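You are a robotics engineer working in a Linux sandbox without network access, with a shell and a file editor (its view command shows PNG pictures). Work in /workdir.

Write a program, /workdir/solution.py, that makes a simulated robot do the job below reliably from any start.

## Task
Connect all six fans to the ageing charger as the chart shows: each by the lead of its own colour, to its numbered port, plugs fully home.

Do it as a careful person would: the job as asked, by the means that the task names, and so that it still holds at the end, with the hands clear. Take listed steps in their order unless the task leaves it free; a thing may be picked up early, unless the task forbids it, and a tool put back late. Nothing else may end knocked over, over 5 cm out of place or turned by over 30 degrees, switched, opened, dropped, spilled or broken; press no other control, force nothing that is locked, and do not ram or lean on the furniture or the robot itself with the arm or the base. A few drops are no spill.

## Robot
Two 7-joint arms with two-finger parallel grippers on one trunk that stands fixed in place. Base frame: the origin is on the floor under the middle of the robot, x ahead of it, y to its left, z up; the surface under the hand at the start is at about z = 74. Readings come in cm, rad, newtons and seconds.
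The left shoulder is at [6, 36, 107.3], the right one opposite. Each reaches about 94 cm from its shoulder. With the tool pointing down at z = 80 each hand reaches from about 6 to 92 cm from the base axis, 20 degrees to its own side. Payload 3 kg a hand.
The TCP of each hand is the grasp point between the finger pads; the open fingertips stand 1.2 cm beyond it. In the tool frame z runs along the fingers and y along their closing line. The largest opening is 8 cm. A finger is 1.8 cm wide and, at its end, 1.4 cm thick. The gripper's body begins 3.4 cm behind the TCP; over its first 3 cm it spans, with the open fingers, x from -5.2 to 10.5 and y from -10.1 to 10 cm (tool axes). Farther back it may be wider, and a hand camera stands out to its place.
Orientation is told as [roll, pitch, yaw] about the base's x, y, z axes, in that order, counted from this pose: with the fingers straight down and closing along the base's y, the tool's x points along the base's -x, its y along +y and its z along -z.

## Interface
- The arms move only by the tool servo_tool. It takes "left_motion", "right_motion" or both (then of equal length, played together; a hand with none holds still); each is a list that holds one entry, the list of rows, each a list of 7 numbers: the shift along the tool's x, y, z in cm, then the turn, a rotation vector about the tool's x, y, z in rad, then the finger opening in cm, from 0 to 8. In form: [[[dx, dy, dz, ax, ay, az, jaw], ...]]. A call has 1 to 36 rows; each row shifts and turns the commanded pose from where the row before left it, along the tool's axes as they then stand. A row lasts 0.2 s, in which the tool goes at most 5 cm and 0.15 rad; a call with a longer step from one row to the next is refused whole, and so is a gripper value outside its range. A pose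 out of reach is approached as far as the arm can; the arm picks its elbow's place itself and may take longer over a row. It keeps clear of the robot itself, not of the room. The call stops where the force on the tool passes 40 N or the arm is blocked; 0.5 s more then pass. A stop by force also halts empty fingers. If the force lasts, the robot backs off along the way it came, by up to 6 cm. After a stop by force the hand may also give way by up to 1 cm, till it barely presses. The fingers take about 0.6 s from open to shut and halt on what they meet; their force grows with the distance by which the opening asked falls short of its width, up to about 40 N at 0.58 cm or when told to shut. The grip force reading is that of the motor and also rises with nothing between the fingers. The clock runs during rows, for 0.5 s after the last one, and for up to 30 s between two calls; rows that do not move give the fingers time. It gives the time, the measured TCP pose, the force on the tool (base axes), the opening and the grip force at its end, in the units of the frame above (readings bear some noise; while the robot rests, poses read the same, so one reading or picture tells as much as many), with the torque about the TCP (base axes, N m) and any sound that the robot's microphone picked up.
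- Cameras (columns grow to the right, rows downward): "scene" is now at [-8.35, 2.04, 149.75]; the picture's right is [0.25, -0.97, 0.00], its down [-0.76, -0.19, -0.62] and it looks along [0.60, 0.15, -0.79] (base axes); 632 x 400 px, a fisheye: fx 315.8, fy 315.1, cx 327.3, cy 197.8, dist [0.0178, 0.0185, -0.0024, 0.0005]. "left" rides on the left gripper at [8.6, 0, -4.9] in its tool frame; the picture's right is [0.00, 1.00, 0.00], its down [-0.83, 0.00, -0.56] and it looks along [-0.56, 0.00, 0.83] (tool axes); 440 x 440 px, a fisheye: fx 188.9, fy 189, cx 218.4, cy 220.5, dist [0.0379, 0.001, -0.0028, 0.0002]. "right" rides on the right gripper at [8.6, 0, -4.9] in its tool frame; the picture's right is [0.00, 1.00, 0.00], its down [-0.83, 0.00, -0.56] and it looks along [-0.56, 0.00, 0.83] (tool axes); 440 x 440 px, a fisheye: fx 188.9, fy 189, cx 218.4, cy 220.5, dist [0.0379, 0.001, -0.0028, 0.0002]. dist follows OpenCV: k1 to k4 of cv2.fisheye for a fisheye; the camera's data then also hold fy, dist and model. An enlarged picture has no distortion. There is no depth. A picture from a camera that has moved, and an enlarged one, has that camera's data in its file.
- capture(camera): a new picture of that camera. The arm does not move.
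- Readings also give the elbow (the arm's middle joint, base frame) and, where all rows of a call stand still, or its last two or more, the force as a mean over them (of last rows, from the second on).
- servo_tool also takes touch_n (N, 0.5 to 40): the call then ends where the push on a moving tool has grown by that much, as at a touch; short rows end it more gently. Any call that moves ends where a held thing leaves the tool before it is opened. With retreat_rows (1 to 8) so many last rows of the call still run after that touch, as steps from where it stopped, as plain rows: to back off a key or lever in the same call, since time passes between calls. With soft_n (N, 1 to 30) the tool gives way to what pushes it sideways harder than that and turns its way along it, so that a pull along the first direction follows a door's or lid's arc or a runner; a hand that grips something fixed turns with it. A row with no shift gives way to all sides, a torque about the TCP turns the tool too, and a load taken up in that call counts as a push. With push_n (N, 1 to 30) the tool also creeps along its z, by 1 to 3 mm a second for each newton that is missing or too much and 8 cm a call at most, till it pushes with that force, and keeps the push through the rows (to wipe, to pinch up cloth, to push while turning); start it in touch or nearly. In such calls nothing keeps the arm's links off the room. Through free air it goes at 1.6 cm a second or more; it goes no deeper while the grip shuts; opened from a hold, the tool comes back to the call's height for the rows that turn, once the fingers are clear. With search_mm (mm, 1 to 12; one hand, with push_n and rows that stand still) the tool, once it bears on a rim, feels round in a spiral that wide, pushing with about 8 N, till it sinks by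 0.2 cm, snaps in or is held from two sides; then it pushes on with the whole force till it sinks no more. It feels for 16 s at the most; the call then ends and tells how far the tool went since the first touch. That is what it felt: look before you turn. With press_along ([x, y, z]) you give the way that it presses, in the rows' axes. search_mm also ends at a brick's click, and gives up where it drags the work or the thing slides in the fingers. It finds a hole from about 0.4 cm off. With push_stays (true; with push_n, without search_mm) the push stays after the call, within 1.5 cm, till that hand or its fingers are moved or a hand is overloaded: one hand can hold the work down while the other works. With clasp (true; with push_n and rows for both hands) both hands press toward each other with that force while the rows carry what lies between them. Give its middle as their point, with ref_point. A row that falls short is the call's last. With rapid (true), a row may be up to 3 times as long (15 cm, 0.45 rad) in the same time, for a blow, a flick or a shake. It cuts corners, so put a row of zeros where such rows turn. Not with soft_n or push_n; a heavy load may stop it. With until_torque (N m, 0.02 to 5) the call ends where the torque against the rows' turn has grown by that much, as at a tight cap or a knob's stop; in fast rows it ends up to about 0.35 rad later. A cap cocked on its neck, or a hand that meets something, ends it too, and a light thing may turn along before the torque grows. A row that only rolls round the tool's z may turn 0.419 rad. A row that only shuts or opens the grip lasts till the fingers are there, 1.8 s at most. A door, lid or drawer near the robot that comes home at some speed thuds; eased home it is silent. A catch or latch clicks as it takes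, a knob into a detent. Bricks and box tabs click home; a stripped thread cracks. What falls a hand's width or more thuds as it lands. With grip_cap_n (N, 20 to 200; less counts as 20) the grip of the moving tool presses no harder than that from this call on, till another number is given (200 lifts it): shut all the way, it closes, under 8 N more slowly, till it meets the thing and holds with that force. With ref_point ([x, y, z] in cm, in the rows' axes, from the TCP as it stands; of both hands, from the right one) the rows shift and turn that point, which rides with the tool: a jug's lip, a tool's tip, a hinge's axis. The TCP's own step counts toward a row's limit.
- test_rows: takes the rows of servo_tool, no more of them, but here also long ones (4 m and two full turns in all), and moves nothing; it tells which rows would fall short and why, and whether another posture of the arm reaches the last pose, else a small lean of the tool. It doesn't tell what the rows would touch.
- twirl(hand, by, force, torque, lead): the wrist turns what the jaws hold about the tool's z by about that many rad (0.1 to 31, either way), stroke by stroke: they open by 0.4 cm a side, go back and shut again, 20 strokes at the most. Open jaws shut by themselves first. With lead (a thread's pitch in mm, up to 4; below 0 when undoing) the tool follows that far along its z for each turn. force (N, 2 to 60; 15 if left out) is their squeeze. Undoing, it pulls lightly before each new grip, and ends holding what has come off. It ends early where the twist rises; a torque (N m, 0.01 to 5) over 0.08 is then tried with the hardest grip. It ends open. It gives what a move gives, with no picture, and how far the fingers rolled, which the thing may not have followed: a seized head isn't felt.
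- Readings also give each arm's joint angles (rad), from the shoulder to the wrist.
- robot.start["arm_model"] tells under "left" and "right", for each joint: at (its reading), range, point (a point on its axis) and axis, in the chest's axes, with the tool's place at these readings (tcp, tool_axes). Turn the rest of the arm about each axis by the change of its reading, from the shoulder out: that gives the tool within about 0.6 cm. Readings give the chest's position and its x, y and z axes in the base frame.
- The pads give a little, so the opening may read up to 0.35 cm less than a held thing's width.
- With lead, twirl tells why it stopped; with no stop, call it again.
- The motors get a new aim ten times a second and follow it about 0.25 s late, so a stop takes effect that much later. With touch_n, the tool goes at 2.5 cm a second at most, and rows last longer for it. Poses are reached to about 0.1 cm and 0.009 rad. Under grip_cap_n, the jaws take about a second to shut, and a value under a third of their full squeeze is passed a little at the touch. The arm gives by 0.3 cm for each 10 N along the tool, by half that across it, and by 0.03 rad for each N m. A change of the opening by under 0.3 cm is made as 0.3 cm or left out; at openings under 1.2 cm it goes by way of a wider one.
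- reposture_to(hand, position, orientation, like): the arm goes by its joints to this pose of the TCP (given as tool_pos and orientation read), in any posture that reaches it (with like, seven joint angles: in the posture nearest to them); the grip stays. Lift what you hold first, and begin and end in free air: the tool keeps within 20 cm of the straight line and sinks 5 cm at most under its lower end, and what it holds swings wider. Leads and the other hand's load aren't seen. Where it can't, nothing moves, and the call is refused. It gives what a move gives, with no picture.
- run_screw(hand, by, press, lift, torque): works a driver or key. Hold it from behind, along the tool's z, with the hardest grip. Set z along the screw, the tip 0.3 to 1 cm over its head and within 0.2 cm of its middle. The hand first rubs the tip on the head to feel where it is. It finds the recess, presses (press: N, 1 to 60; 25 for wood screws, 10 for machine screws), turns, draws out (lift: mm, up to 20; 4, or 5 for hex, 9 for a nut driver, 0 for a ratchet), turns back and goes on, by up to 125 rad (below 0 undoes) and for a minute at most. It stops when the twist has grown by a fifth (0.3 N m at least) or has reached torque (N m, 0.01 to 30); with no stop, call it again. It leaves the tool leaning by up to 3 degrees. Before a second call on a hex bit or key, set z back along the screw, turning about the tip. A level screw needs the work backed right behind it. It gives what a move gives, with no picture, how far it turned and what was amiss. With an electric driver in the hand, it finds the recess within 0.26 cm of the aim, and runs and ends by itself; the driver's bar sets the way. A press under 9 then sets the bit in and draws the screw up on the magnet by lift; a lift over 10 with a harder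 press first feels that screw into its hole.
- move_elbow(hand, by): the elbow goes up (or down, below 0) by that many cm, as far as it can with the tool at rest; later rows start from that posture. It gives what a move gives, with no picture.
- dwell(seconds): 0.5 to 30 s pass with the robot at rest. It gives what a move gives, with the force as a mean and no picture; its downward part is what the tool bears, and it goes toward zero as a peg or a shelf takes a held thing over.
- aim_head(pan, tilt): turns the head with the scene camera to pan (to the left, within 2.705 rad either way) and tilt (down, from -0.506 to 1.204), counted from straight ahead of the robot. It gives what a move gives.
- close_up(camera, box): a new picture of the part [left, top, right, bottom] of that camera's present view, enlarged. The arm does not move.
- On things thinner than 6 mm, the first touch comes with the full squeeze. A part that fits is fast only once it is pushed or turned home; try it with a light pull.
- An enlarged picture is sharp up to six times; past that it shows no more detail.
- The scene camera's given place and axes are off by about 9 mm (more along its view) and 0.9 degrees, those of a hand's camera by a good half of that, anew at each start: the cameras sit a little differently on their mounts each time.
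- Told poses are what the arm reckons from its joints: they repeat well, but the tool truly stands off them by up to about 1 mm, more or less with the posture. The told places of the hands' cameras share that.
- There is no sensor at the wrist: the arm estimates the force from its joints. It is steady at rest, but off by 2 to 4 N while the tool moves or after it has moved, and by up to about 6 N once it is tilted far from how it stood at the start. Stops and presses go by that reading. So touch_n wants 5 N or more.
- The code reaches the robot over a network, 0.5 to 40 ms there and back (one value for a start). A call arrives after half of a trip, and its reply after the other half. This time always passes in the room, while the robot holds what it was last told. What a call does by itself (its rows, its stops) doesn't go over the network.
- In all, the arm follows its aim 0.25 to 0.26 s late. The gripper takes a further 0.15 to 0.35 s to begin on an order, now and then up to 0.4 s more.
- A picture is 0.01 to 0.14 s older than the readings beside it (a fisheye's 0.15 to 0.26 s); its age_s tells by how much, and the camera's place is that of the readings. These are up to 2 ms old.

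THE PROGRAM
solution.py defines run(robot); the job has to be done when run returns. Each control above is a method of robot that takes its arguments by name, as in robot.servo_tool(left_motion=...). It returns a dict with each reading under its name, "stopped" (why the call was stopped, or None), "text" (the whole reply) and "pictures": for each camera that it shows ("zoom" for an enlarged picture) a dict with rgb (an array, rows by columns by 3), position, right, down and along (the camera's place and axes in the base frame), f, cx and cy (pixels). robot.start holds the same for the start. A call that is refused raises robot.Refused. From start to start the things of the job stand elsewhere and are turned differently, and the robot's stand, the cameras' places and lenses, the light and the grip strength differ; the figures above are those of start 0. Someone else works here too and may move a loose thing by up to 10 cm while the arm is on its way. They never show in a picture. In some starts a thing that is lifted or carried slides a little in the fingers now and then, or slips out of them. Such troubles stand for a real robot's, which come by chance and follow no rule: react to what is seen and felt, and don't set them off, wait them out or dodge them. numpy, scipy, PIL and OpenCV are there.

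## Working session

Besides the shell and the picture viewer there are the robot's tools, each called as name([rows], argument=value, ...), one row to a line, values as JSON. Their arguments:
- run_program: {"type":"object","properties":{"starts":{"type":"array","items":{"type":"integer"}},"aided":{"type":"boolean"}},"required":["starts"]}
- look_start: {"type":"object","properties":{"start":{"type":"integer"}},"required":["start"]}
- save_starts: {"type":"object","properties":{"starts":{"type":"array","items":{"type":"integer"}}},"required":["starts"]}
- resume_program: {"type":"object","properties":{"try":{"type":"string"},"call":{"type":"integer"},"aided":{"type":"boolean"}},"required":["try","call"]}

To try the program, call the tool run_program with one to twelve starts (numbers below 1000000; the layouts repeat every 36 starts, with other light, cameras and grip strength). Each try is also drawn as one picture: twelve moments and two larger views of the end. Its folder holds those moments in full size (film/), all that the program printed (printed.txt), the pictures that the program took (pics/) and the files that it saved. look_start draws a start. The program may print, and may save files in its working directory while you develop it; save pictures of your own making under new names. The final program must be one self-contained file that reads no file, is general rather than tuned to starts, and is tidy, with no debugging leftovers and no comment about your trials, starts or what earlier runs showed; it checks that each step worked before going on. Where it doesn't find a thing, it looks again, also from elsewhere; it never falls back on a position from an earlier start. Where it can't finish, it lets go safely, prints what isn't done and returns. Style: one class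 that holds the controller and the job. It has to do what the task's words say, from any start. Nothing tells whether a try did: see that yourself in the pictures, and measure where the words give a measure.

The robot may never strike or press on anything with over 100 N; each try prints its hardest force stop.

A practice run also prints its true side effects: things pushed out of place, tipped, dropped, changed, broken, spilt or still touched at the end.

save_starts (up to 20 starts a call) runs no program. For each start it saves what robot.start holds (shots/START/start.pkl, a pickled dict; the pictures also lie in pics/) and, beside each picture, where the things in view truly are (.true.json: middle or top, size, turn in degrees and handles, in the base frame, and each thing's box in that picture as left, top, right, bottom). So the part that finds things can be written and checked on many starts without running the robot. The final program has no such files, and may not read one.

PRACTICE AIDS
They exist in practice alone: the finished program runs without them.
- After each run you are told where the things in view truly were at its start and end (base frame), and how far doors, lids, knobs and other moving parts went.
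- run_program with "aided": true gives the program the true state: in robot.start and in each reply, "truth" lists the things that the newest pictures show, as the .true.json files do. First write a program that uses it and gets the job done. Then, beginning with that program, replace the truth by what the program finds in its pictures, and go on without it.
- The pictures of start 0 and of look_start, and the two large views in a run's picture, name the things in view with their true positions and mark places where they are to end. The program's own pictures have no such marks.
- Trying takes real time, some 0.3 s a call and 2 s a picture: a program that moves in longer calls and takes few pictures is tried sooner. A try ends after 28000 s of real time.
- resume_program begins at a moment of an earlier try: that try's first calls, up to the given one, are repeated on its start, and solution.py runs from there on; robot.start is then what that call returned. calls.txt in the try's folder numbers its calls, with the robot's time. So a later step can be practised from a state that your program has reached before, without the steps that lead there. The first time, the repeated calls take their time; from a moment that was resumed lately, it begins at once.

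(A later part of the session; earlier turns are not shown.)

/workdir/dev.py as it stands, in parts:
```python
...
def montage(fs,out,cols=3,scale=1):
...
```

run_program(starts=[0,8])

```text
start 0: the program ran to its end; ended at 682 s after 514 calls; force stops 0; side effects: none; picture: runs/018_start0/film.png
truly, at the start (base frame, cm): blue charge lead middle [46.4, 25.7, 74.2]; blue wide plug middle [60.2, 24.0, 74.4], turned -89.0 degrees; blue narrow plug middle [60.1, 28.0, 74.4], turned -89.0 degrees; yellow charge lead middle [46.9, 14.4, 74.2]; yellow wide plug middle [60.6, 11.9, 74.4], turned -92.0 degrees; yellow narrow plug middle [60.7, 15.9, 74.4], turned -92.0 degrees; green charge lead middle [44.9, -6.9, 74.3]; green wide plug middle [58.5, -1.9, 74.4], turned -66.0 degrees; green narrow plug middle [54.9, 1.6, 74.4], turned -70.0 degrees; purple charge lead middle [45.9, -8.0, 74.3]; purple wide plug middle [59.6, -7.9, 74.4], turned -85.0 degrees; purple narrow plug middle [59.4, -11.3, 74.4], turned -97.0 degrees; white charge lead middle [49.9, -28.9, 74.2]; white wide plug middle [60.7, -20.1, 74.4], turned -57.0 degrees; white narrow plug middle [62.8, -23.5, 74.4], turned -57.0 degrees; pink charge lead middle [42.7, -33.2, 74.4]
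truly, at the end (base frame, cm): blue charge lead middle [55.5, 14.0, 76.2]; blue wide plug middle [66.7, 1.6, 78.0], turned -95.0 degrees; blue narrow plug middle [66.9, 25.5, 79.0], turned -89.0 degrees; yellow charge lead middle [56.3, 10.5, 76.5]; yellow wide plug middle [66.7, -4.4, 78.0], turned -93.0 degrees; yellow narrow plug middle [66.7, 18.6, 79.0], turned -90.0 degrees; green charge lead middle [57.3, 0.2, 75.7]; green wide plug middle [60.5, -8.2, 74.9], turned 81.0 degrees; green narrow plug middle [66.9, 11.6, 79.0], turned -90.0 degrees; purple charge lead middle [54.9, -6.9, 75.4]; purple wide plug middle [52.0, 7.9, 74.8], turned -10.0 degrees; purple narrow plug middle [66.9, -17.5, 79.0], turned -90.0 degrees; white charge lead middle [54.8, 1.0, 78.8]; white wide plug middle [66.5, -1.4, 78.0], turned -93.0 degrees; white narrow plug middle [59.0, 2.3, 75.1], turned 155.0 degrees; pink charge lead middle [53.8, -3.6, 74.4]
seated 9 real 1022.3718793392181

start 8: the program ran to its end; ended at 587 s after 441 calls; force stops 1, the hardest at 40 N; side effects: none; picture: runs/018_start8/film.png
truly, at the start (base frame, cm): blue charge lead middle [53.7, 14.5, 74.2]; blue wide plug middle [66.3, 8.5, 74.4], turned -107.0 degrees; blue narrow plug middle [67.4, 12.3, 74.4], turned -107.0 degrees; yellow charge lead middle [46.3, -1.6, 74.3]; yellow wide plug middle [60.1, -0.2, 74.5], turned -76.0 degrees; yellow narrow plug middle [59.0, 3.8, 74.4], turned -80.0 degrees; green charge lead middle [54.6, -3.1, 74.3]; green wide plug middle [66.4, -10.0, 74.4], turned -109.0 degrees; green narrow plug middle [68.4, -6.5, 74.4], turned -112.0 degrees; purple charge lead middle [51.2, -17.0, 74.2]; purple wide plug middle [65.1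, -17.3, 74.4], turned -100.0 degrees; purple narrow plug middle [64.5, -21.2, 74.4], turned -100.0 degrees; white charge lead middle [51.6, -29.3, 74.2]; white wide plug middle [65.6, -29.3, 74.4], turned -99.0 degrees; white narrow plug middle [65.0, -33.3, 74.4], turned -99.0 degrees; pink charge lead middle [53.4, -42.2, 74.2]
truly, at the end (base frame, cm): blue charge lead middle [60.0, 0.7, 76.0]; blue wide plug middle [71.7, -8.5, 77.9], turned -90.0 degrees; blue narrow plug middle [71.9, 15.3, 79.0], turned -87.0 degrees; yellow charge lead middle [59.7, -2.4, 76.0]; yellow wide plug middle [71.7, -14.5, 78.0], turned -90.0 degrees; yellow narrow plug middle [71.9, 8.5, 79.0], turned -90.0 degrees; green charge lead middle [56.8, 0.1, 75.1]; green wide plug middle [63.1, -11.7, 74.4], turned -114.0 degrees; green narrow plug middle [71.7, 1.4, 79.0], turned -90.0 degrees; purple charge lead middle [54.6, -23.5, 75.2]; purple wide plug middle [61.6, -14.4, 74.4], turned -99.0 degrees; purple narrow plug middle [71.9, -27.5, 79.0], turned -90.0 degrees; white charge lead middle [56.6, -38.9, 75.9]; white wide plug middle [58.3, -47.8, 74.5], turned 62.0 degrees; white narrow plug middle [71.8, -34.5, 79.0], turned -91.0 degrees; pink charge lead middle [53.2, -43.6, 77.2]
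seated 9 real 781.7899341583252
```

```bash
cd /workdir; cut -c1-230 runs/018_start0/notes.txt
```

```text
10 #7 calibrate left 6 0.119 [68.923 -3.119 74.   ] -0.001 [-0.     0.095 -0.081] [-0.001 -0.003 -0.003]
13 #9 calibrate left 6 0.15 [67.963 -2.979 74.   ] 0.001 [-0.048 -0.454 -0.816] [ 0.002 -0.003 -0.005]
15 #11 calibrate left 6 0.131 [67.956 -3.013 73.998] 0.0 [-0.04 -0.48 -0.83] [ 0.001 -0.005 -0.004]
18 #13 calibrate left 6 0.141 [67.93  -3.027 73.998] 0.0 [-0.053 -0.501 -0.851] [ 0.001 -0.005 -0.005]
21 #15 calibrate left 3 0.148 [67.935 -3.029 73.999] -0.0 [-0.034 -0.502 -0.846] [ 0.001 -0.005 -0.004]
26 #18 calibrate right 6 0.123 [67.863 -2.384 73.998] 0.013 [-0.002  0.537 -0.443] [-0.004  0.004  0.005]
29 #20 calibrate right 6 0.154 [67.885 -3.039 73.998] 0.01 [-0.6    0.514 -0.524] [-0.002  0.002  0.008]
31 #22 calibrate right 6 0.134 [67.916 -3.022 73.997] 0.003 [-0.476  0.53  -0.51 ] [-0.002 -0.003  0.012]
34 #24 calibrate right 6 0.183 [67.883 -3.048 73.996] 0.001 [-0.489  0.494 -0.54 ] [-0.003 -0.004  0.013]
37 #26 calibrate right 3 0.154 [67.889 -3.039 73.996] -0.001 [-0.465  0.498 -0.528] [-0.003 -0.005  0.015]
37 #26 fans ['blue', 'yellow', 'green', 'purple', 'white', 'pink'] [[160. 166. 172.]
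 [184. 162. 110.]
 [131. 143. 136.]
 [152. 143. 150.]
 [154. 147. 142.]
 [143. 112. 111.]] {'blue': 2, 'yellow': 4, 'green': 1, 'purple': 6, 'white': 3, 'pink': 5}
37 #26 True
37 #26 ===== pink narrow 0
48 #35 inspect ('pink', 'narrow') right 1.0 [-11.88  -26.757   0.447] [0.069 0.028 0.439]
48 #35 grip 2.68 (np.float64(2.1), False, (1.3, 0.42)) [-0.069  0.     0.   ]
56 #41 take [-0.045 -0.094 -0.012] 1.07 39.4
63 #46 ===== pink narrow 1
69 #52 inspect ('pink', 'narrow') right 0.988 [ -9.686 -32.158   0.411] [-0.054  0.008 -0.066]
69 #52 grip 0.0 (np.float64(2.1), True, (-0.8, 0.12)) [ 0.054  0.    -0.   ]
75 #56 take [-0.026 -0.047  0.012] 1.07 39.9
77 #58 held 1.0 [ 0.868  0.036 -1.002] [-0.    -0.038 -0.001] prior [ 0.83   0.    -1.004] [ 0.    -0.003  0.   ]
80 #61 held 1.0 [ 0.869  0.04  -1.   ] [-0.001 -0.054 -0.001] prior [ 0.868  0.036 -1.002] [-0.    -0.038 -0.001]
80 #61 mouth [0.   0.04 0.04]
85 #63 push [ 0.083 -0.009] [ 0.24   0.028 -0.008] [-0.002  0.01  -0.004] [-15.5   0.4   7.5] snap 
88 #66 ===== pink wide 0
98 #76 inspect ('pink', 'wide') right 0.996 [-13.209 -22.301   0.546] [0.02  0.073 0.037]
98 #76 grip 2.5 (np.float64(2.5), False, (-0.5, 0.42)) [-0.02 -0.    0.  ]
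107 #82 take [-0.027 -0.018 -0.026] 1.48 39.8
114 #87 ===== pink wide 1
120 #93 inspect ('pink', 'wide') right 0.98 [-12.935 -13.436   0.458] [0.005 0.011 0.04 ]
120 #93 grip 0.0 (np.float64(2.5), True, (-1.1, 0.12)) [-0.005  0.     0.   ]
126 #97 take [-0.094 -0.072 -0.006] 1.5 39.9
127 #99 held 1.0 [ 1.256  0.035 -0.91 ] [-0.002 -0.019 -0.005] prior [ 1.195  0.    -0.912] [ 0.    -0.001  0.   ]
132 #102 held 1.0 [ 1.251  0.03  -0.912] [-0.002 -0.014 -0.007] prior [ 1.256  0.035 -0.91 ] [-0.002 -0.019 -0.005]
132 #102 mouth [0.   0.   0.01]
137 #104 push [0.035 0.025] [ 0.113  0.006 -0.014] [-0.004  0.007 -0.006] [-15.9  -1.5   6. ] snap 
140 #107 ===== white narrow 0
147 #113 inspect ('white', 'narrow') right 0.845 [ -4.791 -20.094   0.399] [0.016 0.001 0.569]
147 #113 grip 3.26 (np.float64(1.8), False, (-3.1, 0.12)) [-0.016  0.     0.   ]
156 #119 take [-0.076 -0.012  0.078] 0.23 40.2
163 #124 ===== white narrow 1
169 #130 inspect ('white', 'narrow') right 0.568 [-11.222 -33.39    1.23 ] [ 0.726  0.417 -0.17 ]
169 #130 grip 0.0 (np.float64(2.1), True, (-0.8, 0.12)) [-0.726 -0.     0.   ]
175 #134 take [-0.098 -0.09  -0.064] 0.62 39.8
183 #139 stopped stopped in row 5 (right hand): the force on the tool changed by as much as was asked; the commanded pose now lies on the row's line, as far along as t 7
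185 #141 ===== white narrow 2
192 #147 inspect ('white', 'narrow') right 1.0 [ -9.789 -31.551   0.704] [-0.367  0.088 -0.696]
192 #147 grip 0.0 (np.float64(2.1), True, (-0.8, 0.12)) [ 0.367  0.    -0.   ]
198 #151 take [-0.037  0.004  0.026] 1.23 39.9
200 #153 held 0.483 [ 1.05   0.008 -1.012] [-0.002 -0.029 -0.003] prior [ 0.842  0.    -1.017] [ 0.    -0.005  0.   ]
203 #156 held 0.36 [ 1.017  0.03  -1.014] [-0.005 -0.025 -0.003] prior [ 1.05   0.008 -1.012] [-0.002 -0.029 -0.003]
210 #161 stopped stopped in row 5 (right hand): the force on the tool changed by as much as was asked; the commanded pose now lies on the row's line, as far along as t 7
213 #163 ===== white wide 0
224 #173 inspect ('white', 'wide') right 0.947 [ -7.803 -16.384   0.477] [-0.042  0.015 -0.147]
224 #173 grip 0.0 (np.float64(2.5), True, (-1.1, 0.12)) [ 0.042  0.    -0.   ]
230 #177 take [ 0.06  -0.035  0.032] 1.48 40.0
232 #179 held 0.893 [ 1.235  0.041 -0.952] [-0.001 -0.204 -0.001] prior [ 1.037  0.    -0.955] [0.    0.003 0.   ]
236 #182 held 0.958 [ 1.088  0.037 -0.984] [-0.    -0.013 -0.002] prior [ 1.235  0.041 -0.952] [-0.001 -0.204 -0.001]
236 #182 mouth [0.   0.01 0.06]
241 #184 push [0.046 0.004] [ 0.116  0.006 -0.092] [-0.003  0.012  0.004] [-17.2  -2.1   7.5] snap 
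244 #187 ===== purple narrow 0
251 #193 inspect ('purple', 'narrow') right 0.996 [-8.493 -8.344  0.392] [-0.047  0.003 -0.121]
251 #193 grip 2.18 (np.float64(2.1), False, (0.9, 0.12)) [ 0.047 -0.    -0.   ]
260 #199 take [-0.02  -0.04  -0.019] 1.07 40.4
266 #204 ===== purple narrow 1
272 #210 inspect ('purple', 'narrow') right 1.0 [ -7.724 -13.174   0.417] [-0.048  0.006 -0.05 ]
272 #210 grip 0.0 (np.float64(2.1), True, (-0.8, 0.12)) [0.048 0.    0.   ]
278 #214 take [-0.027 -0.026 -0.053] 1.07 40.5
280 #216 held 1.0 [ 0.823  0.037 -0.941] [ 0.001 -0.018 -0.002] prior [ 0.827  0.    -0.943] [0.    0.001 0.   ]
283 #219 held 1.0 [ 0.823  0.046 -0.939] [-0.006 -0.032  0.002] prior [ 0.823  0.037 -0.941] [ 0.001 -0.018 -0.002]
283 #219 mouth [0.   0.02 0.04]
288 #221 push [0.034 0.07 ] [ 0.224  0.057 -0.023] [-0.001  0.008  0.006] [-15.9   2.    4.8] snap 
292 #224 ===== purple wide 0
302 #234 inspect ('purple', 'wide') right 0.784 [-8.154 -4.752  0.461] [ 0.05   0.012 -0.112]
302 #234 grip 2.18 (np.float64(2.5), False, (1.3, 0.12)) [-0.05  0.   -0.  ]
310 #240 take [-0.014 -0.063 -0.15 ] 1.5 40.3
313 #242 heard pop
318 #245 ===== purple wide 1
322 #248 heard pop
324 #251 inspect ('purple', 'wide') right 0.687 [-7.414  7.209  0.666] [0.219 0.027 0.388]
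324 #251 grip 2.07 (np.float64(2.5), False, (0.2, 0.12)) [-0.219  0.     0.   ]
332 #257 take [-0.113 -0.02  -0.189] 1.5 40.2
337 #260 stopped stopped in row 5 (right hand): the force on the tool changed by as much as was asked; the commanded pose now lies on the row's line, as far along as t 7
339 #262 ===== purple wide 2
346 #268 inspect ('purple', 'wide') right 0.992 [-14.592  10.193   0.811] [-0.147  0.19   0.65 ]
346 #268 grip 2.73 (np.float64(2.5), False, (0.2, 0.42)) [ 0.147  0.    -0.   ]
354 #274 take [ 0.004  0.048 -0.078] 1.52 40.1
359 #277 stopped stopped in row 5 (right hand): the force on the tool changed by as much as was asked; the commanded pose now lies on the row's line, as far along as t 7
362 #279 ===== blue narrow 0
373 #286 inspect ('blue', 'narrow') left 1.0 [-7.804 31.037  0.361] [-0.052 -0.004  0.022]
373 #286 grip 0.0 (np.float64(2.1), True, (-0.8, 0.12)) [ 0.052  0.    -0.   ]
379 #290 take [-0.022 -0.073  0.078] 1.07 39.8
381 #292 held 1.0 [ 0.792 -0.042 -1.072] [ 0.001 -0.011 -0.001] prior [ 0.821  0.    -1.074] [0.    0.001 0.   ]
384 #295 held 1.0 [ 0.792 -0.043 -1.072] [ 0.    -0.01  -0.003] prior [ 0.792 -0.042 -1.072] [ 0.001 -0.011 -0.001]
384 #295 mouth [0.   0.03 0.01]
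389 #297 push [ 0.043 -0.061] [ 0.2   -0.023 -0.077] [-0.002  0.011 -0.001] [-19.9  -0.4   5.9] snap 
392 #300 ===== blue wide 0
399 #306 inspect ('blue', 'wide') left 0.935 [-7.695 26.909  0.38 ] [0.046 0.015 0.141]
399 #306 grip 3.26 (np.float64(1.8), False, (-3.1, 0.12)) [-0.046  0.     0.   ]
408 #312 take [-0.002 -0.039  0.023] 0.15 39.5
415 #317 ===== blue wide 1
421 #323 inspect ('blue', 'wide') left 0.996 [-7.362 36.289  0.526] [0.019 0.105 0.638]
421 #323 grip 0.0 (np.float64(2.5), True, (-1.65, 0.12)) [-0.019  0.    -0.   ]
428 #327 take [-0.086 -0.036  0.12 ] 1.48 40.0
430 #329 held 1.0 [ 1.625 -0.044 -1.042] [-0.001 -0.05   0.004] prior [ 1.734  0.    -1.043] [0.    0.002 0.   ]
434 #332 held 1.0 [ 1.635 -0.041 -1.041] [ 0.    -0.057  0.002] prior [ 1.625 -0.044 -1.042] [-0.001 -0.05   0.004]
434 #332 mouth [0.   0.01 0.01]
439 #334 stopped stopped in row 14 (left hand): the force on the tool changed by as much as was asked; the commanded pose now lies on the row's line, as far along as t 27
439 #334 push [ 0.027 -0.108] [-0.528 -0.098 -0.292] [ 0.005  0.009 -0.001] [-6.2  1.1 -1.9]  stopped in row 14 (left hand):
442 #337 held 1.0 [ 1.659 -0.045 -1.038] [-0.003 -0.09   0.007] prior [ 1.635 -0.041 -1.041] [ 0.    -0.057  0.002]
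442 #337 mouth [0.   0.02 0.02]
446 #339 stopped stopped in row 12 (left hand): the force on the tool changed by as much as was asked; the commanded pose now lies on the row's line, as far along as t 27
446 #339 push [-0.075 -0.189] [-0.72  -0.101 -0.668] [0.001 0.013 0.004] [-1.7  0.3  0.1]  stopped in row 12 (left hand):
449 #342 held 1.0 [ 1.902 -0.033 -1.013] [-0.014 -0.327  0.012] prior [ 1.659 -0.045 -1.038] [-0.003 -0.09   0.007]
449 #342 mouth [0.   0.01 0.02]
454 #344 push [-0.013 -0.06 ] [-0.063 -0.081 -0.253] [ 0.002  0.015 -0.007] [-24.8   5.9   7.1]  
457 #347 held 1.0 [ 1.893 -0.025 -1.014] [-0.02  -0.375  0.025] prior [ 1.902 -0.033 -1.013] [-0.014 -0.327  0.012]
457 #347 mouth [0.   0.02 0.  ]
462 #349 stopped stopped in row 13 (left hand): the force on the tool changed by as much as was asked; the commanded pose now lies on the row's line, as far along as t 27
462 #349 push [0.022 0.017] [-0.565 -0.177 -0.271] [0.006 0.015 0.003] [-3.9  1.6 -0.1]  stopped in row 13 (left hand):
465 #352 held 1.0 [ 1.92  -0.011 -1.003] [-0.023 -0.458  0.03 ] prior [ 1.893 -0.025 -1.014] [-0.02  -0.375  0.025]
465 #352 mouth [0.   0.02 0.01]
470 #354 stopped stopped in row 15 (left hand): the force on the tool changed by as much as was asked; the commanded pose now lies on the row's line, as far along as t 27
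470 #354 push [-0.119 -0.002] [ 0.103 -0.015  0.131] [-0.005 -0.007 -0.003] [ 4.2 -1.9 -2.4] snap stopped in row 15 (left hand):
474 #357 ===== yellow narrow 0
480 #363 inspect ('yellow', 'narrow') left 1.0 [-7.202 18.927  0.353] [ 0.084 -0.001 -0.038]
480 #363 grip 0.0 (np.float64(2.1), True, (-0.8, 0.12)) [-0.084  0.     0.   ]
486 #367 take [-0.199 -0.039  0.035] 1.07 39.6
488 #369 held 1.0 [ 1.024 -0.047 -1.024] [ 0.002 -0.018 -0.002] prior [ 1.003  0.    -1.026] [ 0.    -0.003  0.   ]
491 #372 held 1.0 [ 1.03  -0.05  -1.023] [ 0.003 -0.022 -0.005] prior [ 1.024 -0.047 -1.024] [ 0.002 -0.018 -0.002]
491 #372 mouth [0.   0.05 0.  ]
496 #374 push [0.05  0.004] [ 0.199 -0.071 -0.03 ] [ 0.005  0.013 -0.004] [-13.1  -0.6   5.6] snap 
500 #377 ===== yellow wide 0
506 #383 inspect ('yellow', 'wide') left 1.0 [-7.414 14.861  0.419] [0.004 0.015 0.05 ]
506 #383 grip 0.0 (np.float64(2.5), True, (-1.65, 0.12)) [-0.004  0.     0.   ]
512 #387 take [-0.284 -0.019 -0.036] 1.5 39.7
514 #389 held 1.0 [ 1.956 -0.054 -0.866] [-0.003 -0.017 -0.001] prior [ 1.941  0.    -0.868] [ 0.    -0.008  0.   ]
518 #392 held 1.0 [ 1.959 -0.048 -0.865] [-0.004 -0.021 -0.002] prior [ 1.956 -0.054 -0.866] [-0.003 -0.017 -0.001]
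518 #392 mouth [0.   0.01 0.  ]
523 #394 push [0.043 0.114] [ 0.077 -0.052 -0.043] [0.008 0.009 0.002] [-11.9   1.    3.1] snap 
528 #398 ===== green narrow 0
534 #404 inspect ('green', 'narrow') left 0.647 [-12.69    4.253   0.383] [-0.018  0.     0.334]
534 #404 grip 4.69 (np.float64(1.4), False, (-4.0, 0.12)) [ 0.018  0.    -0.   ]
542 #409 stopped stopped in row 8 (left hand): the force on the tool changed by as much as was asked; the commanded pose now lies on the row's line, as far along as th 7
543 #410 take [-0.256  0.051  0.252] 0.0 30.8
546 #412 ===== green narrow 1
552 #418 inspect ('green', 'narrow') left 0.6 [-12.763   4.148   0.355] [0.282 0.    0.384]
552 #418 grip 5.48 (np.float64(1.4), False, (-3.1, 0.12)) [-0.282  0.     0.   ]
560 #423 stopped stopped in row 7 (left hand): the force on the tool changed by as much as was asked; the commanded pose now lies on the row's line, as far along as th 7
562 #424 take [ 0.05  -0.088  0.261] 0.23 39.6
566 #427 stopped stopped in row 5 (left hand): the force on the tool changed by as much as was asked; the commanded pose now lies on the row's line, as far along as th 7
569 #429 ===== green narrow 2
575 #435 inspect ('green', 'narrow') left 1.0 [-7.562 15.321  0.41 ] [ 0.102  0.019 -0.057]
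575 #435 grip 0.0 (np.float64(2.1), True, (-0.8, 0.12)) [-0.102 -0.     0.   ]
581 #439 take [-0.01   0.051 -0.139] 1.1 40.1
583 #441 held 1.0 [ 0.765 -0.036 -0.856] [ 0.006 -0.015 -0.003] prior [ 0.81   0.    -0.856] [0. 0. 0.]
586 #444 held 1.0 [ 0.759 -0.051 -0.857] [ 0.008 -0.01  -0.005] prior [ 0.765 -0.036 -0.856] [ 0.006 -0.015 -0.003]
586 #444 mouth [0.   0.03 0.02]
591 #446 push [-0.024  0.093] [ 0.165 -0.076 -0.052] [-0.003  0.006 -0.007] [-20.1   1.    5.8] snap 
594 #449 ===== green wide 0
605 #459 inspect ('green', 'wide') left 0.941 [-8.44   1.794  0.398] [0.056 0.006 0.615]
605 #459 grip 0.34 (np.float64(2.7902137007827936), True, (-1.65, 0.12)) [-0.056  0.008  0.15 ]
611 #462 stopped stopped in row 8 (left hand): the force on the tool changed by as much as was asked; the commanded pose now lies on the row's line, as far along as th 7
612 #463 take [0.053 0.003 0.163] 1.5 40.5
622 #470 ===== green wide 1
629 #476 inspect ('green', 'wide') left 0.975 [-7.636 -6.229  0.864] [ 0.734  0.01  -0.087]
641 #483 inspect ('green', 'wide') right 0.968 [-7.646 -6.246  0.918] [ 0.735  0.011 -0.087]
641 #483 grip 0.0 (np.float64(2.5), True, (-1.65, 0.12)) [-0.735  0.     0.   ]
647 #487 take [-0.065  0.12   0.097] 0.75 40.5
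654 #492 stopped stopped in row 5 (right hand): the force on the tool changed by as much as was asked; the commanded pose now lies on the row's line, as far along as t 7
657 #494 ===== green wide 2
663 #500 inspect ('green', 'wide') right 0.983 [-7.591 -5.614  0.96 ] [-0.999  0.007 -0.207]
663 #500 grip 0.0 (np.float64(2.5), True, (-1.65, 0.12)) [0.999 0.    0.   ]
669 #504 take [-0.007 -0.036 -0.037] 0.75 40.0
677 #509 stopped stopped in row 5 (right hand): the force on the tool changed by as much as was asked; the commanded pose now lies on the row's line, as far along as t 7
```

View /workdir/runs/018_start0/film.png

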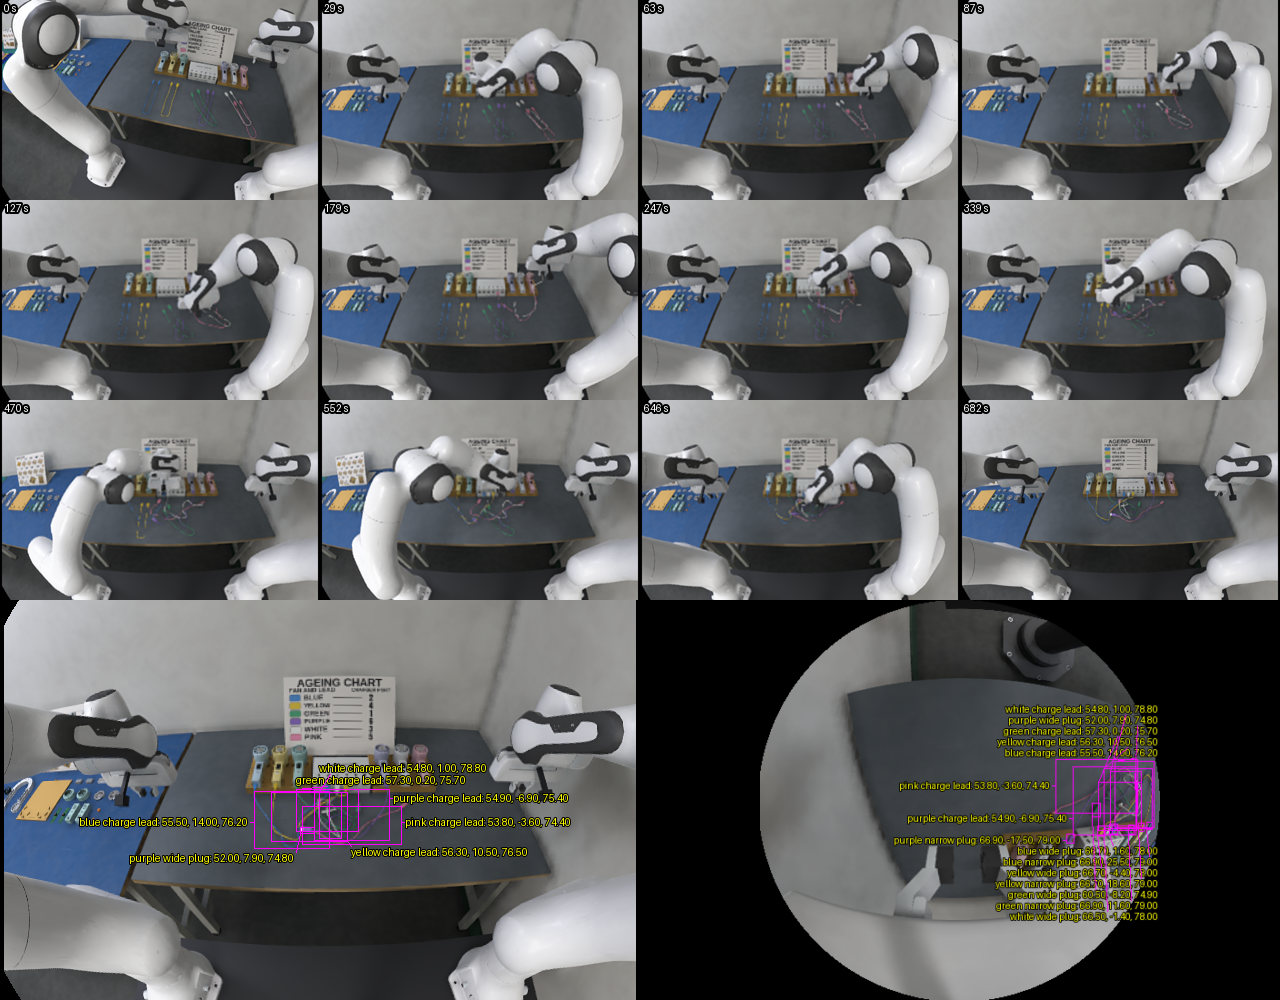

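```bash
cd /workdir && cut -c1-200 runs/018_start8/notes.txt | tail -n +12; ls runs/018_start0 runs/018_start0/film; ls runs/018_start0/pics | wc -l; du -sh runs/018_start0; df -h . | tail -1
```

```text
 [196. 172. 114.]
 [147. 158. 148.]
 [134. 128. 136.]
 [148. 142. 137.]
 [141. 110. 109.]] {'blue': 2, 'yellow': 4, 'green': 1, 'purple': 6, 'white': 3, 'pink': 5}
36 #26 True
36 #26 ===== pink narrow 0
48 #35 inspect ('pink', 'narrow') right 1.0 [ -6.148 -33.026   0.4  ] [ 0.005  0.004 -0.138]
48 #35 grip 0.0 (np.float64(2.1), True, (-0.8, 0.12)) [-0.005  0.    -0.   ]
54 #39 take [ 0.086 -0.025  0.063] 1.09 30.3
56 #41 held 1.0 [ 0.693  0.052 -1.057] [-0.001 -0.02   0.   ] prior [ 0.712  0.    -1.059] [0.    0.002 0.   ]
59 #44 held 1.0 [ 0.69   0.056 -1.056] [-0.001 -0.028  0.001] prior [ 0.693  0.052 -1.057] [-0.001 -0.02   0.   ]
59 #44 mouth [0.   0.06 0.05]
64 #46 push [0.023 0.004] [ 0.217 -0.041 -0.078] [ 0.001  0.005 -0.   ] [-14.2  -0.1   5.2] snap 
68 #49 ===== pink wide 0
73 #55 inspect ('pink', 'wide') right 0.91 [ -5.526 -28.957   0.419] [ 0.007  0.008 -0.271]
73 #55 grip 0.0 (np.float64(2.5), True, (-1.1, 0.12)) [-0.007  0.     0.   ]
80 #59 take [ 0.069  0.011 -0.107] 1.53 30.3
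82 #61 held 1.0 [ 1.051  0.    -0.816] [ 0.004 -0.003 -0.002] prior [ 1.028  0.    -0.817] [0.    0.003 0.   ]
86 #64 held 0.962 [ 1.057  0.053 -0.817] [ 0.004 -0.005 -0.001] prior [ 1.051  0.    -0.816] [ 0.004 -0.003 -0.002]
86 #64 mouth [0.   0.03 0.06]
91 #66 push [0.03  0.011] [ 0.07   0.013 -0.07 ] [-0.003  0.002  0.001] [-17.3  -2.5   6.8] snap 
95 #69 ===== white narrow 0
102 #75 inspect ('white', 'narrow') right 0.901 [ -7.897 -20.251   0.382] [ 0.041  0.001 -0.149]
102 #75 grip 0.4 (np.float64(1.7), True, (-0.4, 0.12)) [-0.041 -0.     0.   ]
107 #79 take [-0.026 -0.028  0.063] 1.09 30.1
109 #81 held 0.944 [ 0.354  0.064 -1.057] [ 0.    -0.021 -0.001] prior [ 0.423  0.    -1.059] [0.    0.003 0.   ]
112 #84 held 0.833 [ 0.353  0.066 -1.057] [ 0.002 -0.023 -0.   ] prior [ 0.354  0.064 -1.057] [ 0.    -0.021 -0.001]
112 #84 mouth [0.   0.02 0.03]
117 #86 push [0.025 0.094] [ 0.224  0.027 -0.048] [-0.     0.005  0.001] [-11.2  -0.1   2. ] snap 
121 #89 ===== white wide 0
127 #95 inspect ('white', 'wide') right 0.93 [ -7.39  -16.249   0.429] [-0.033  0.009 -0.176]
127 #95 grip 3.12 (np.float64(3.260315584108356), False, (1.3, 0.12)) [ 0.028 -0.011  0.35 ]
136 #101 take [-0.159 -0.012 -0.048] 1.53 29.8
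141 #104 stopped stopped in row 5 (right hand): the force on the tool changed by as much as was asked; the commanded pose now lies on the row's line, as far along as t 7
144 #106 ===== white wide 1
150 #112 inspect ('white', 'wide') right 0.982 [-21.364 -10.519   1.288] [-0.628  0.383 -0.212]
150 #112 grip 0.2 (np.float64(2.5), True, (-1.1, 0.12)) [0.628 0.    0.   ]
156 #116 take [-0.051  0.002 -0.011] 1.65 29.7
158 #118 held 0.257 [ 1.187  0.004 -0.915] [-0.003  0.012  0.006] prior [ 1.151  0.    -0.909] [0. 0. 0.]
166 #123 stopped stopped in row 5 (right hand): the force on the tool changed by as much as was asked; the commanded pose now lies on the row's line, as far along as t 7
168 #125 ===== white wide 2
174 #131 inspect ('white', 'wide') right 0.967 [-22.879 -10.282   0.942] [-0.835  0.007  0.166]
174 #131 grip 2.96 (np.float64(2.1), False, (1.3, 0.12)) [0.835 0.    0.   ]
183 #137 take [0.043 0.052 0.288] 0.74 30.3
188 #140 stopped stopped in row 5 (right hand): the force on the tool changed by as much as was asked; the commanded pose now lies on the row's line, as far along as t 7
190 #142 ===== purple narrow 0
197 #148 inspect ('purple', 'narrow') right 0.996 [-8.421 -8.225  0.382] [ 0.113 -0.    -0.169]
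197 #148 grip 0.62 (np.float64(1.7), True, (-0.8, 0.12)) [-0.113  0.     0.   ]
203 #152 take [-0.06   0.004 -0.076] 1.09 29.6
204 #154 held 1.0 [ 0.838  0.048 -0.918] [-0.001 -0.016  0.002] prior [ 0.86   0.    -0.919] [ 0. -0.  0.]
208 #157 held 1.0 [ 0.833  0.057 -0.919] [-0.002 -0.015  0.003] prior [ 0.838  0.048 -0.918] [-0.001 -0.016  0.002]
208 #157 mouth [0.   0.02 0.04]
213 #159 push [ 0.022 -0.   ] [ 0.216  0.041 -0.057] [-0.004  0.008 -0.001] [-14.9  -2.4   6.6] snap 
216 #162 ===== purple wide 0
223 #168 inspect ('purple', 'wide') right 0.841 [-7.821 -4.233  0.412] [ 0.111  0.012 -0.194]
223 #168 grip 2.18 (np.float64(2.5), False, (1.3, 0.12)) [-0.111 -0.     0.   ]
231 #174 take [-0.09  -0.048 -0.081] 1.53 30.0
236 #177 stopped stopped in row 5 (right hand): the force on the tool changed by as much as was asked; the commanded pose now lies on the row's line, as far along as t 7
238 #179 ===== purple wide 1
244 #184 heard pop
244 #185 inspect ('purple', 'wide') right 0.521 [-7.14  -9.924  0.399] [-0.323 -0.001 -0.511]
244 #185 grip 0.0 (np.float64(2.5), True, (-1.65, 0.12)) [0.323 0.    0.   ]
250 #188 stopped stopped in row 7 (right hand): the force on the tool changed by as much as was asked; the commanded pose now lies on the row's line, as far along as t 7
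250 #188 blocked 0.659
252 #190 ===== purple wide 2
258 #196 inspect ('purple', 'wide') right 0.893 [ -7.513 -10.72    0.428] [ 0.075 -0.001 -0.706]
258 #196 grip 2.3 (np.float64(2.7902137007827936), False, (-0.5, 0.12)) [-0.074  0.011  0.15 ]
268 #202 take [ 0.029 -0.123  0.073] 1.48 30.2
272 #205 stopped stopped in row 3 (right hand): the force on the tool changed by as much as was asked; the commanded pose now lies on the row's line, as far along as t 7
275 #207 ===== blue narrow 0
278 #208 heard thud
285 #214 inspect ('blue', 'narrow') left 1.0 [-5.436 25.318  0.337] [-0.046 -0.005 -0.305]
285 #214 grip 0.0 (np.float64(2.1), True, (-0.8, 0.12)) [ 0.046  0.    -0.   ]
292 #218 take [-0.032  0.014 -0.089] 1.12 29.9
293 #220 held 1.0 [ 0.821 -0.045 -0.903] [ 0.001 -0.03  -0.003] prior [ 0.834  0.    -0.904] [ 0.    -0.002  0.   ]
297 #223 held 1.0 [ 0.807 -0.048 -0.904] [-0.    -0.025 -0.008] prior [ 0.821 -0.045 -0.903] [ 0.001 -0.03  -0.003]
297 #223 mouth [ 0.    0.02 -0.02]
302 #225 push [-0.002  0.236] [ 0.199 -0.059 -0.031] [ 0.002  0.006 -0.003] [-16.5   0.1   5.7] snap 
305 #228 ===== blue wide 0
317 #235 inspect ('blue', 'wide') right 1.0 [-6.708 21.501  0.393] [ 0.029  0.016 -0.303]
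317 #235 grip 0.0 (np.float64(2.5), True, (-1.1, 0.12)) [-0.029  0.    -0.   ]
323 #239 take [-0.039 -0.031  0.025] 1.48 30.2
325 #241 held 1.0 [ 1.183  0.029 -0.948] [-0.001 -0.017  0.002] prior [ 1.139  0.    -0.95 ] [ 0. -0.  0.]
329 #244 held 1.0 [ 1.195  0.083 -0.948] [-0.002 -0.019  0.002] prior [ 1.183  0.029 -0.948] [-0.001 -0.017  0.002]
329 #244 mouth [0.   0.02 0.02]
334 #246 push [-0.053  0.049] [ 0.152  0.055 -0.046] [-0.002  0.007  0.001] [-17.2  -2.1   6.2] snap 
338 #249 ===== yellow narrow 0
349 #256 inspect ('yellow', 'narrow') left 1.0 [-13.818  16.821   0.347] [ 0.016 -0.001  0.201]
349 #256 grip 0.0 (np.float64(2.1), True, (-0.8, 0.12)) [-0.016  0.    -0.   ]
354 #259 stopped stopped in row 8 (left hand): the force on the tool passed its limit at 40 N (the readings are from after the stop); the commanded pose is now the mea 7
355 #260 take [-0.107  0.053 -0.083] 1.12 30.1
357 #262 held 1.0 [ 0.913 -0.048 -0.91 ] [-0.002 -0.036 -0.007] prior [ 0.908  0.    -0.911] [ 0.    -0.001  0.   ]
361 #265 held 1.0 [ 0.829 -0.049 -0.914] [-0.003 -0.096 -0.014] prior [ 0.913 -0.048 -0.91 ] [-0.002 -0.036 -0.007]
361 #265 mouth [ 0.    0.01 -0.01]
366 #267 push [-0.029  0.061] [ 0.159 -0.103  0.055] [ 0.004  0.005 -0.002] [-19.8   1.7   6.5] snap 
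369 #270 ===== yellow wide 0
381 #277 inspect ('yellow', 'wide') right 0.996 [-12.606  12.753   0.48 ] [-0.024  0.069  0.342]
381 #277 grip 2.0 (np.float64(2.5), False, (-0.5, 0.12)) [0.024 0.    0.   ]
390 #283 take [-0.136  0.146 -0.071] 1.53 29.6
395 #286 stopped stopped in row 5 (right hand): the force on the tool changed by as much as was asked; the commanded pose now lies on the row's line, as far along as t 7
398 #288 ===== yellow wide 1
404 #294 inspect ('yellow', 'wide') right 0.918 [-17.899   5.054   0.434] [-0.011  0.004 -0.108]
404 #294 grip 4.65 (np.float64(3.221911738076131), False, (-5.0, 0.12)) [ 0.007 -0.005  0.6  ]
414 #300 take [-0.089  0.023 -0.103] 0.2 30.0
420 #305 ===== yellow wide 2
427 #311 inspect ('yellow', 'wide') right 0.996 [-14.406  -5.41    0.619] [0.018 0.157 0.224]
427 #311 grip 0.0 (np.float64(2.5), True, (-1.65, 0.12)) [-0.018  0.     0.   ]
433 #315 take [-0.082  0.059 -0.099] 1.53 30.0
435 #317 held 1.0 [ 1.778  0.027 -0.826] [ 0.003 -0.008 -0.   ] prior [ 1.73   0.    -0.824] [0.    0.002 0.   ]
439 #320 held 1.0 [ 1.778  0.047 -0.829] [ 0.003 -0.009 -0.   ] prior [ 1.778  0.027 -0.826] [ 0.003 -0.008 -0.   ]
439 #320 mouth [0.   0.02 0.02]
444 #322 push [-0.004  0.134] [ 0.093  0.066 -0.013] [0.001 0.007 0.001] [-12.8  -1.4   2.9] snap 
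449 #326 ===== green narrow 0
456 #332 inspect ('green', 'narrow') right 0.916 [-4.256  6.242  0.375] [ 0.114  0.011 -0.36 ]
456 #332 grip 3.99 (np.float64(1.4), False, (-5.0, 0.12)) [-0.114  0.     0.   ]
465 #338 take [-0.102 -0.104 -0.086] 0.25 30.0
471 #343 ===== green narrow 1
478 #349 inspect ('green', 'narrow') right 1.0 [-6.699 13.324  0.588] [-0.173  0.095  0.324]
478 #349 grip 0.0 (np.float64(2.1), True, (-0.8, 0.12)) [0.173 0.    0.   ]
484 #353 take [-0.063  0.    -0.15 ] 1.18 30.3
486 #355 held 1.0 [ 0.833  0.07  -0.844] [-0.187 -0.019  0.01 ] prior [ 0.862  0.    -0.846] [0.    0.002 0.   ]
489 #358 held 1.0 [ 0.829  0.076 -0.846] [-0.185 -0.014  0.008] prior [ 0.833  0.07  -0.844] [-0.187 -0.019  0.01 ]
489 #358 mouth [0.   0.   0.01]
494 #360 push [0.033 0.159] [-0.217  0.075 -0.017] [-0.007  0.008 -0.001] [-21.5  -4.3   6.7]  
497 #363 held 1.0 [ 0.703  0.073 -0.848] [-0.076 -0.03   0.017] prior [ 0.829  0.076 -0.846] [-0.185 -0.014  0.008]
497 #363 mouth [-0.   -0.08 -0.04]
502 #365 push [0.102 0.121] [ 0.126  0.142 -0.138] [-0.001  0.004 -0.   ] [-10.9  -2.7   2.4] snap 
506 #368 ===== green wide 0
516 #378 inspect ('green', 'wide') right 0.212 [-2.352 14.587  4.359] [-0.545 -0.429  0.061]
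523 #384 inspect ('green', 'wide') right 0.224 [-2.299 14.283  4.454] [ 0.743 -0.446 -0.046]
530 #390 inspect ('green', 'wide') right 0.218 [-2.426 14.3    4.399] [ 0.764 -0.519 -0.047]
530 #390 ===== green wide 1
536 #396 inspect ('green', 'wide') right 0.172 [-2.279 14.494  4.288] [ 0.054 -0.466 -0.006]
543 #402 inspect ('green', 'wide') right 0.198 [-2.441 14.628  4.41 ] [-0.598 -0.411  0.034]
550 #408 inspect ('green', 'wide') right 0.193 [-2.444 14.619  4.421] [-0.567 -0.433  0.043]
556 #414 inspect ('green', 'wide') right 0.195 [-2.223 14.284  4.472] [ 0.724 -0.445 -0.065]
556 #414 ===== green wide 2
563 #420 inspect ('green', 'wide') right 0.194 [-2.483 14.292  4.393] [ 0.807 -0.51  -0.039]
570 #426 inspect ('green', 'wide') right 0.186 [-2.356 14.523  4.277] [-0.185 -0.516  0.004]
576 #432 inspect ('green', 'wide') right 0.167 [-2.291 14.479  4.239] [ 0.043 -0.454 -0.011]
583 #438 inspect ('green', 'wide') right 0.169 [-2.559 14.33   4.379] [ 0.718 -0.529 -0.055]
runs/018_start0:
calls.txt
film
film.png
log.pkl
notes.txt
pics
printed.txt
solution.py

runs/018_start0/film:
00_0s.png
01_29s.png
02_63s.png
03_87s.png
04_127s.png
05_179s.png
06_247s.png
07_339s.png
08_470s.png
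09_552s.png
10_646s.png
11_682s.png
282
120M	runs/018_start0
/dev/vda        252G  2.0G   80G   3% /
```

```bash
cd /workdir && cat dev.py | head -60; cat show.py; ls runs/018_start0/pics | head -20; head -c 1500 runs/018_start0/calls.txt
```

```text
import numpy as np, json, cv2
from PIL import Image
def load(path):
    d=json.load(open(path.replace('.png','.json')))
    d={k:(np.array(v) if isinstance(v,list) else v) for k,v in d.items()}
    d['rgb']=np.array(Image.open(path).convert('RGB'))
    return d
def ray(p,u,v):
    x=(u-p['cx'])/p['f']; y=(v-p['cy'])/p.get('fy',p['f'])
    if p.get('model')=='fisheye':
        rd=np.hypot(x,y); th=rd; k=p['dist']
        for _ in range(10): th=rd/(1+k[0]*th**2+k[1]*th**4+k[2]*th**6+k[3]*th**8)
        s=np.sin(th)/max(rd,1e-9); d=np.array([x*s,y*s,np.cos(th)])
    else: d=np.array([x,y,1.])
    d=d[0]*p['right']+d[1]*p['down']+d[2]*p['along']
    return d/np.linalg.norm(d)
def onz(p,u,v,z):
    d=ray(p,u,v); return p['position']+d*(z-p['position'][2])/d[2]
def onx(p,u,v,x):
    d=ray(p,u,v); return p['position']+d*(x-p['position'][0])/d[0]
def tri(obs):
    A=np.zeros((3,3)); b=np.zeros(3)
    for p,u,v in obs:
        d=ray(p,u,v); M=np.eye(3)-np.outer(d,d); A+=M; b+=M@p['position']
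    return np.linalg.solve(A,b)
def montage(fs,out,cols=3,scale=1):
    ims=[Image.open(f).convert('RGB') if isinstance(f,str) else Image.fromarray(f) for f in fs]
    W=max(i.size[0] for i in ims);H=max(i.size[1] for i in ims)
    rows=(len(ims)+cols-1)//cols
    m=Image.new('RGB',(W*cols,H*rows))
    for i,im in enumerate(ims): m.paste(im,((i%cols)*W,(i//cols)*H))
    if scale!=1: m=m.resize((int(m.size[0]*scale),int(m.size[1]*scale)),Image.LANCZOS)
    m.save(out)
import sys,glob
from dev import *
d=sys.argv[1] if sys.argv[1]!='last' else sorted(glob.glob('runs/*'))[-1]
pat=sys.argv[2]; cols=int(sys.argv[3]); sc=float(sys.argv[4])
fs=sorted(glob.glob(d+'/pics/*'+pat+'.png'))
if len(sys.argv)>5: fs=eval('fs['+sys.argv[5]+']')
print(d,[f.split('/')[-1][:-4] for f in fs])
montage(fs,'tmp/m.png',cols=cols,scale=sc)
000_left.json
000_left.png
000_right.json
000_right.png
000_scene.json
000_scene.png
005_scene.json
005_scene.png
006_zoom.json
006_zoom.png
008_zoom.json
008_zoom.png
011_zoom.json
011_zoom.png
013_zoom.json
013_zoom.png
016_zoom.json
016_zoom.png
018_zoom.json
018_zoom.png
1 2.9 s servo_tool
2 4.6 s servo_tool
3 5.8 s aim_head
4 5.8 s capture
5 5.9 s close_up
6 10.4 s servo_tool
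7 10.4 s close_up
8 12.8 s servo_tool
9 12.8 s close_up
10 15.2 s servo_tool
11 15.2 s close_up
12 17.8 s servo_tool
13 17.8 s close_up
14 20.7 s servo_tool
15 20.7 s close_up
16 23.1 s servo_tool
17 26.4 s servo_tool
18 26.4 s close_up
19 28.8 s servo_tool
20 28.8 s close_up
21 31.2 s servo_tool
22 31.2 s close_up
23 33.8 s servo_tool
24 33.8 s close_up
25 36.6 s servo_tool
26 36.6 s close_up
27 39.1 s servo_tool
28 39.1 s close_up
29 39.1 s close_up
30 43.8 s servo_tool
31 43.8 s close_up
32 45.9 s servo_tool
33 45.9 s close_up
34 48.1 s servo_tool
35 48.1 s close_up
36 50.6 s servo_tool
37 50.7 s close_up
38 52.2 s servo_tool
39 53.3 s servo_tool
40 55.4 s servo_tool
41 56.5 s servo_tool
42 57.6 s servo_tool
43 59.6 s servo_tool
44 61.1 s servo_tool
45 62.2 s servo_tool
46 63.3 s servo_tool
47 65.0 s servo_tool
48 65.0 s close_up
49 67.1 s servo_tool
50 67.1 s close_up
51 69.2 s servo_tool
52 69.2 s close_up
53 70.6 s servo_tool
54 71.9 s servo_tool
55 74.2 s servo_tool
56 75.1 s servo_tool
57 76.8 s servo_tool
58 76.8 s close_up
59 78.3 s servo_tool
60 80.0 s servo_tool
61 80.0 s close_up
62 81.6 s servo_tool
63 84.9 s servo_tool
64 86.0 s servo_tool
65 87.1 s servo_tool
66 88.2 s servo_tool
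67 90.1 s servo_tool
68 90.1 s close_up
69 91.9 s servo_tool
70 91.9 s close_up
71 94.2 s servo_tool
72 94.2 s close_up
73 96.2 s servo_tool
74 96.2 s close_up
75 98.3 s servo_t
```

```bash
cd /workdir && cat > mv.py <<'EOF'
# mv.py run size cols call,call,... | tagprefix[:slice]
import sys,pickle,numpy as np,cv2,glob,os
from PIL import Image
run,size,cols,sel=sys.argv[1],int(sys.argv[2]),int(sys.argv[3]),sys.argv[4]
if '_' not in run: run=sorted(glob.glob(f'runs/*_start{run}'))[-1][5:]
calls=[l.split() for l in open(f'runs/{run}/calls.txt')]
pics=sorted(glob.glob(f'runs/{run}/pics/*.png'),key=lambda f:int(os.path.basename(f).split('_')[0]))
pics=[f for f in pics if not os.path.basename(f).startswith('000')]
shots=[int(c[0]) for c in calls if c[3] in('close_up','capture')]
by=dict(zip(shots[-len(pics):],pics))
want=[]
for s in sel.split(','):
    if '-' in s: a,b=map(int,s.split('-')); want+=[c for c in by if a<=c<=b]
    else: want.append(max(c for c in by if c<=int(s)))
ims=[]
for c in want:
    im=np.array(Image.open(by[c]).convert('RGB')); k=size/max(im.shape[:2])
    im=cv2.resize(im,None,fx=k,fy=k,interpolation=cv2.INTER_AREA if k<1 else cv2.INTER_CUBIC)
    cv2.putText(im,str(c),(4,14),0,0.5,(255,255,0),1,cv2.LINE_AA); ims.append(im)
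from dev import montage
montage(ims,'tmp/m.png',cols=cols); print(run,want,len(shots),len(pics))
EOF
python3 mv.py 018_start0 400 4 28,29,31,48,70,72,89,109,126,143,169,189
```

```text
018_start0 [28, 29, 31, 48, 70, 72, 89, 109, 126, 143, 169, 189] 138 138
```

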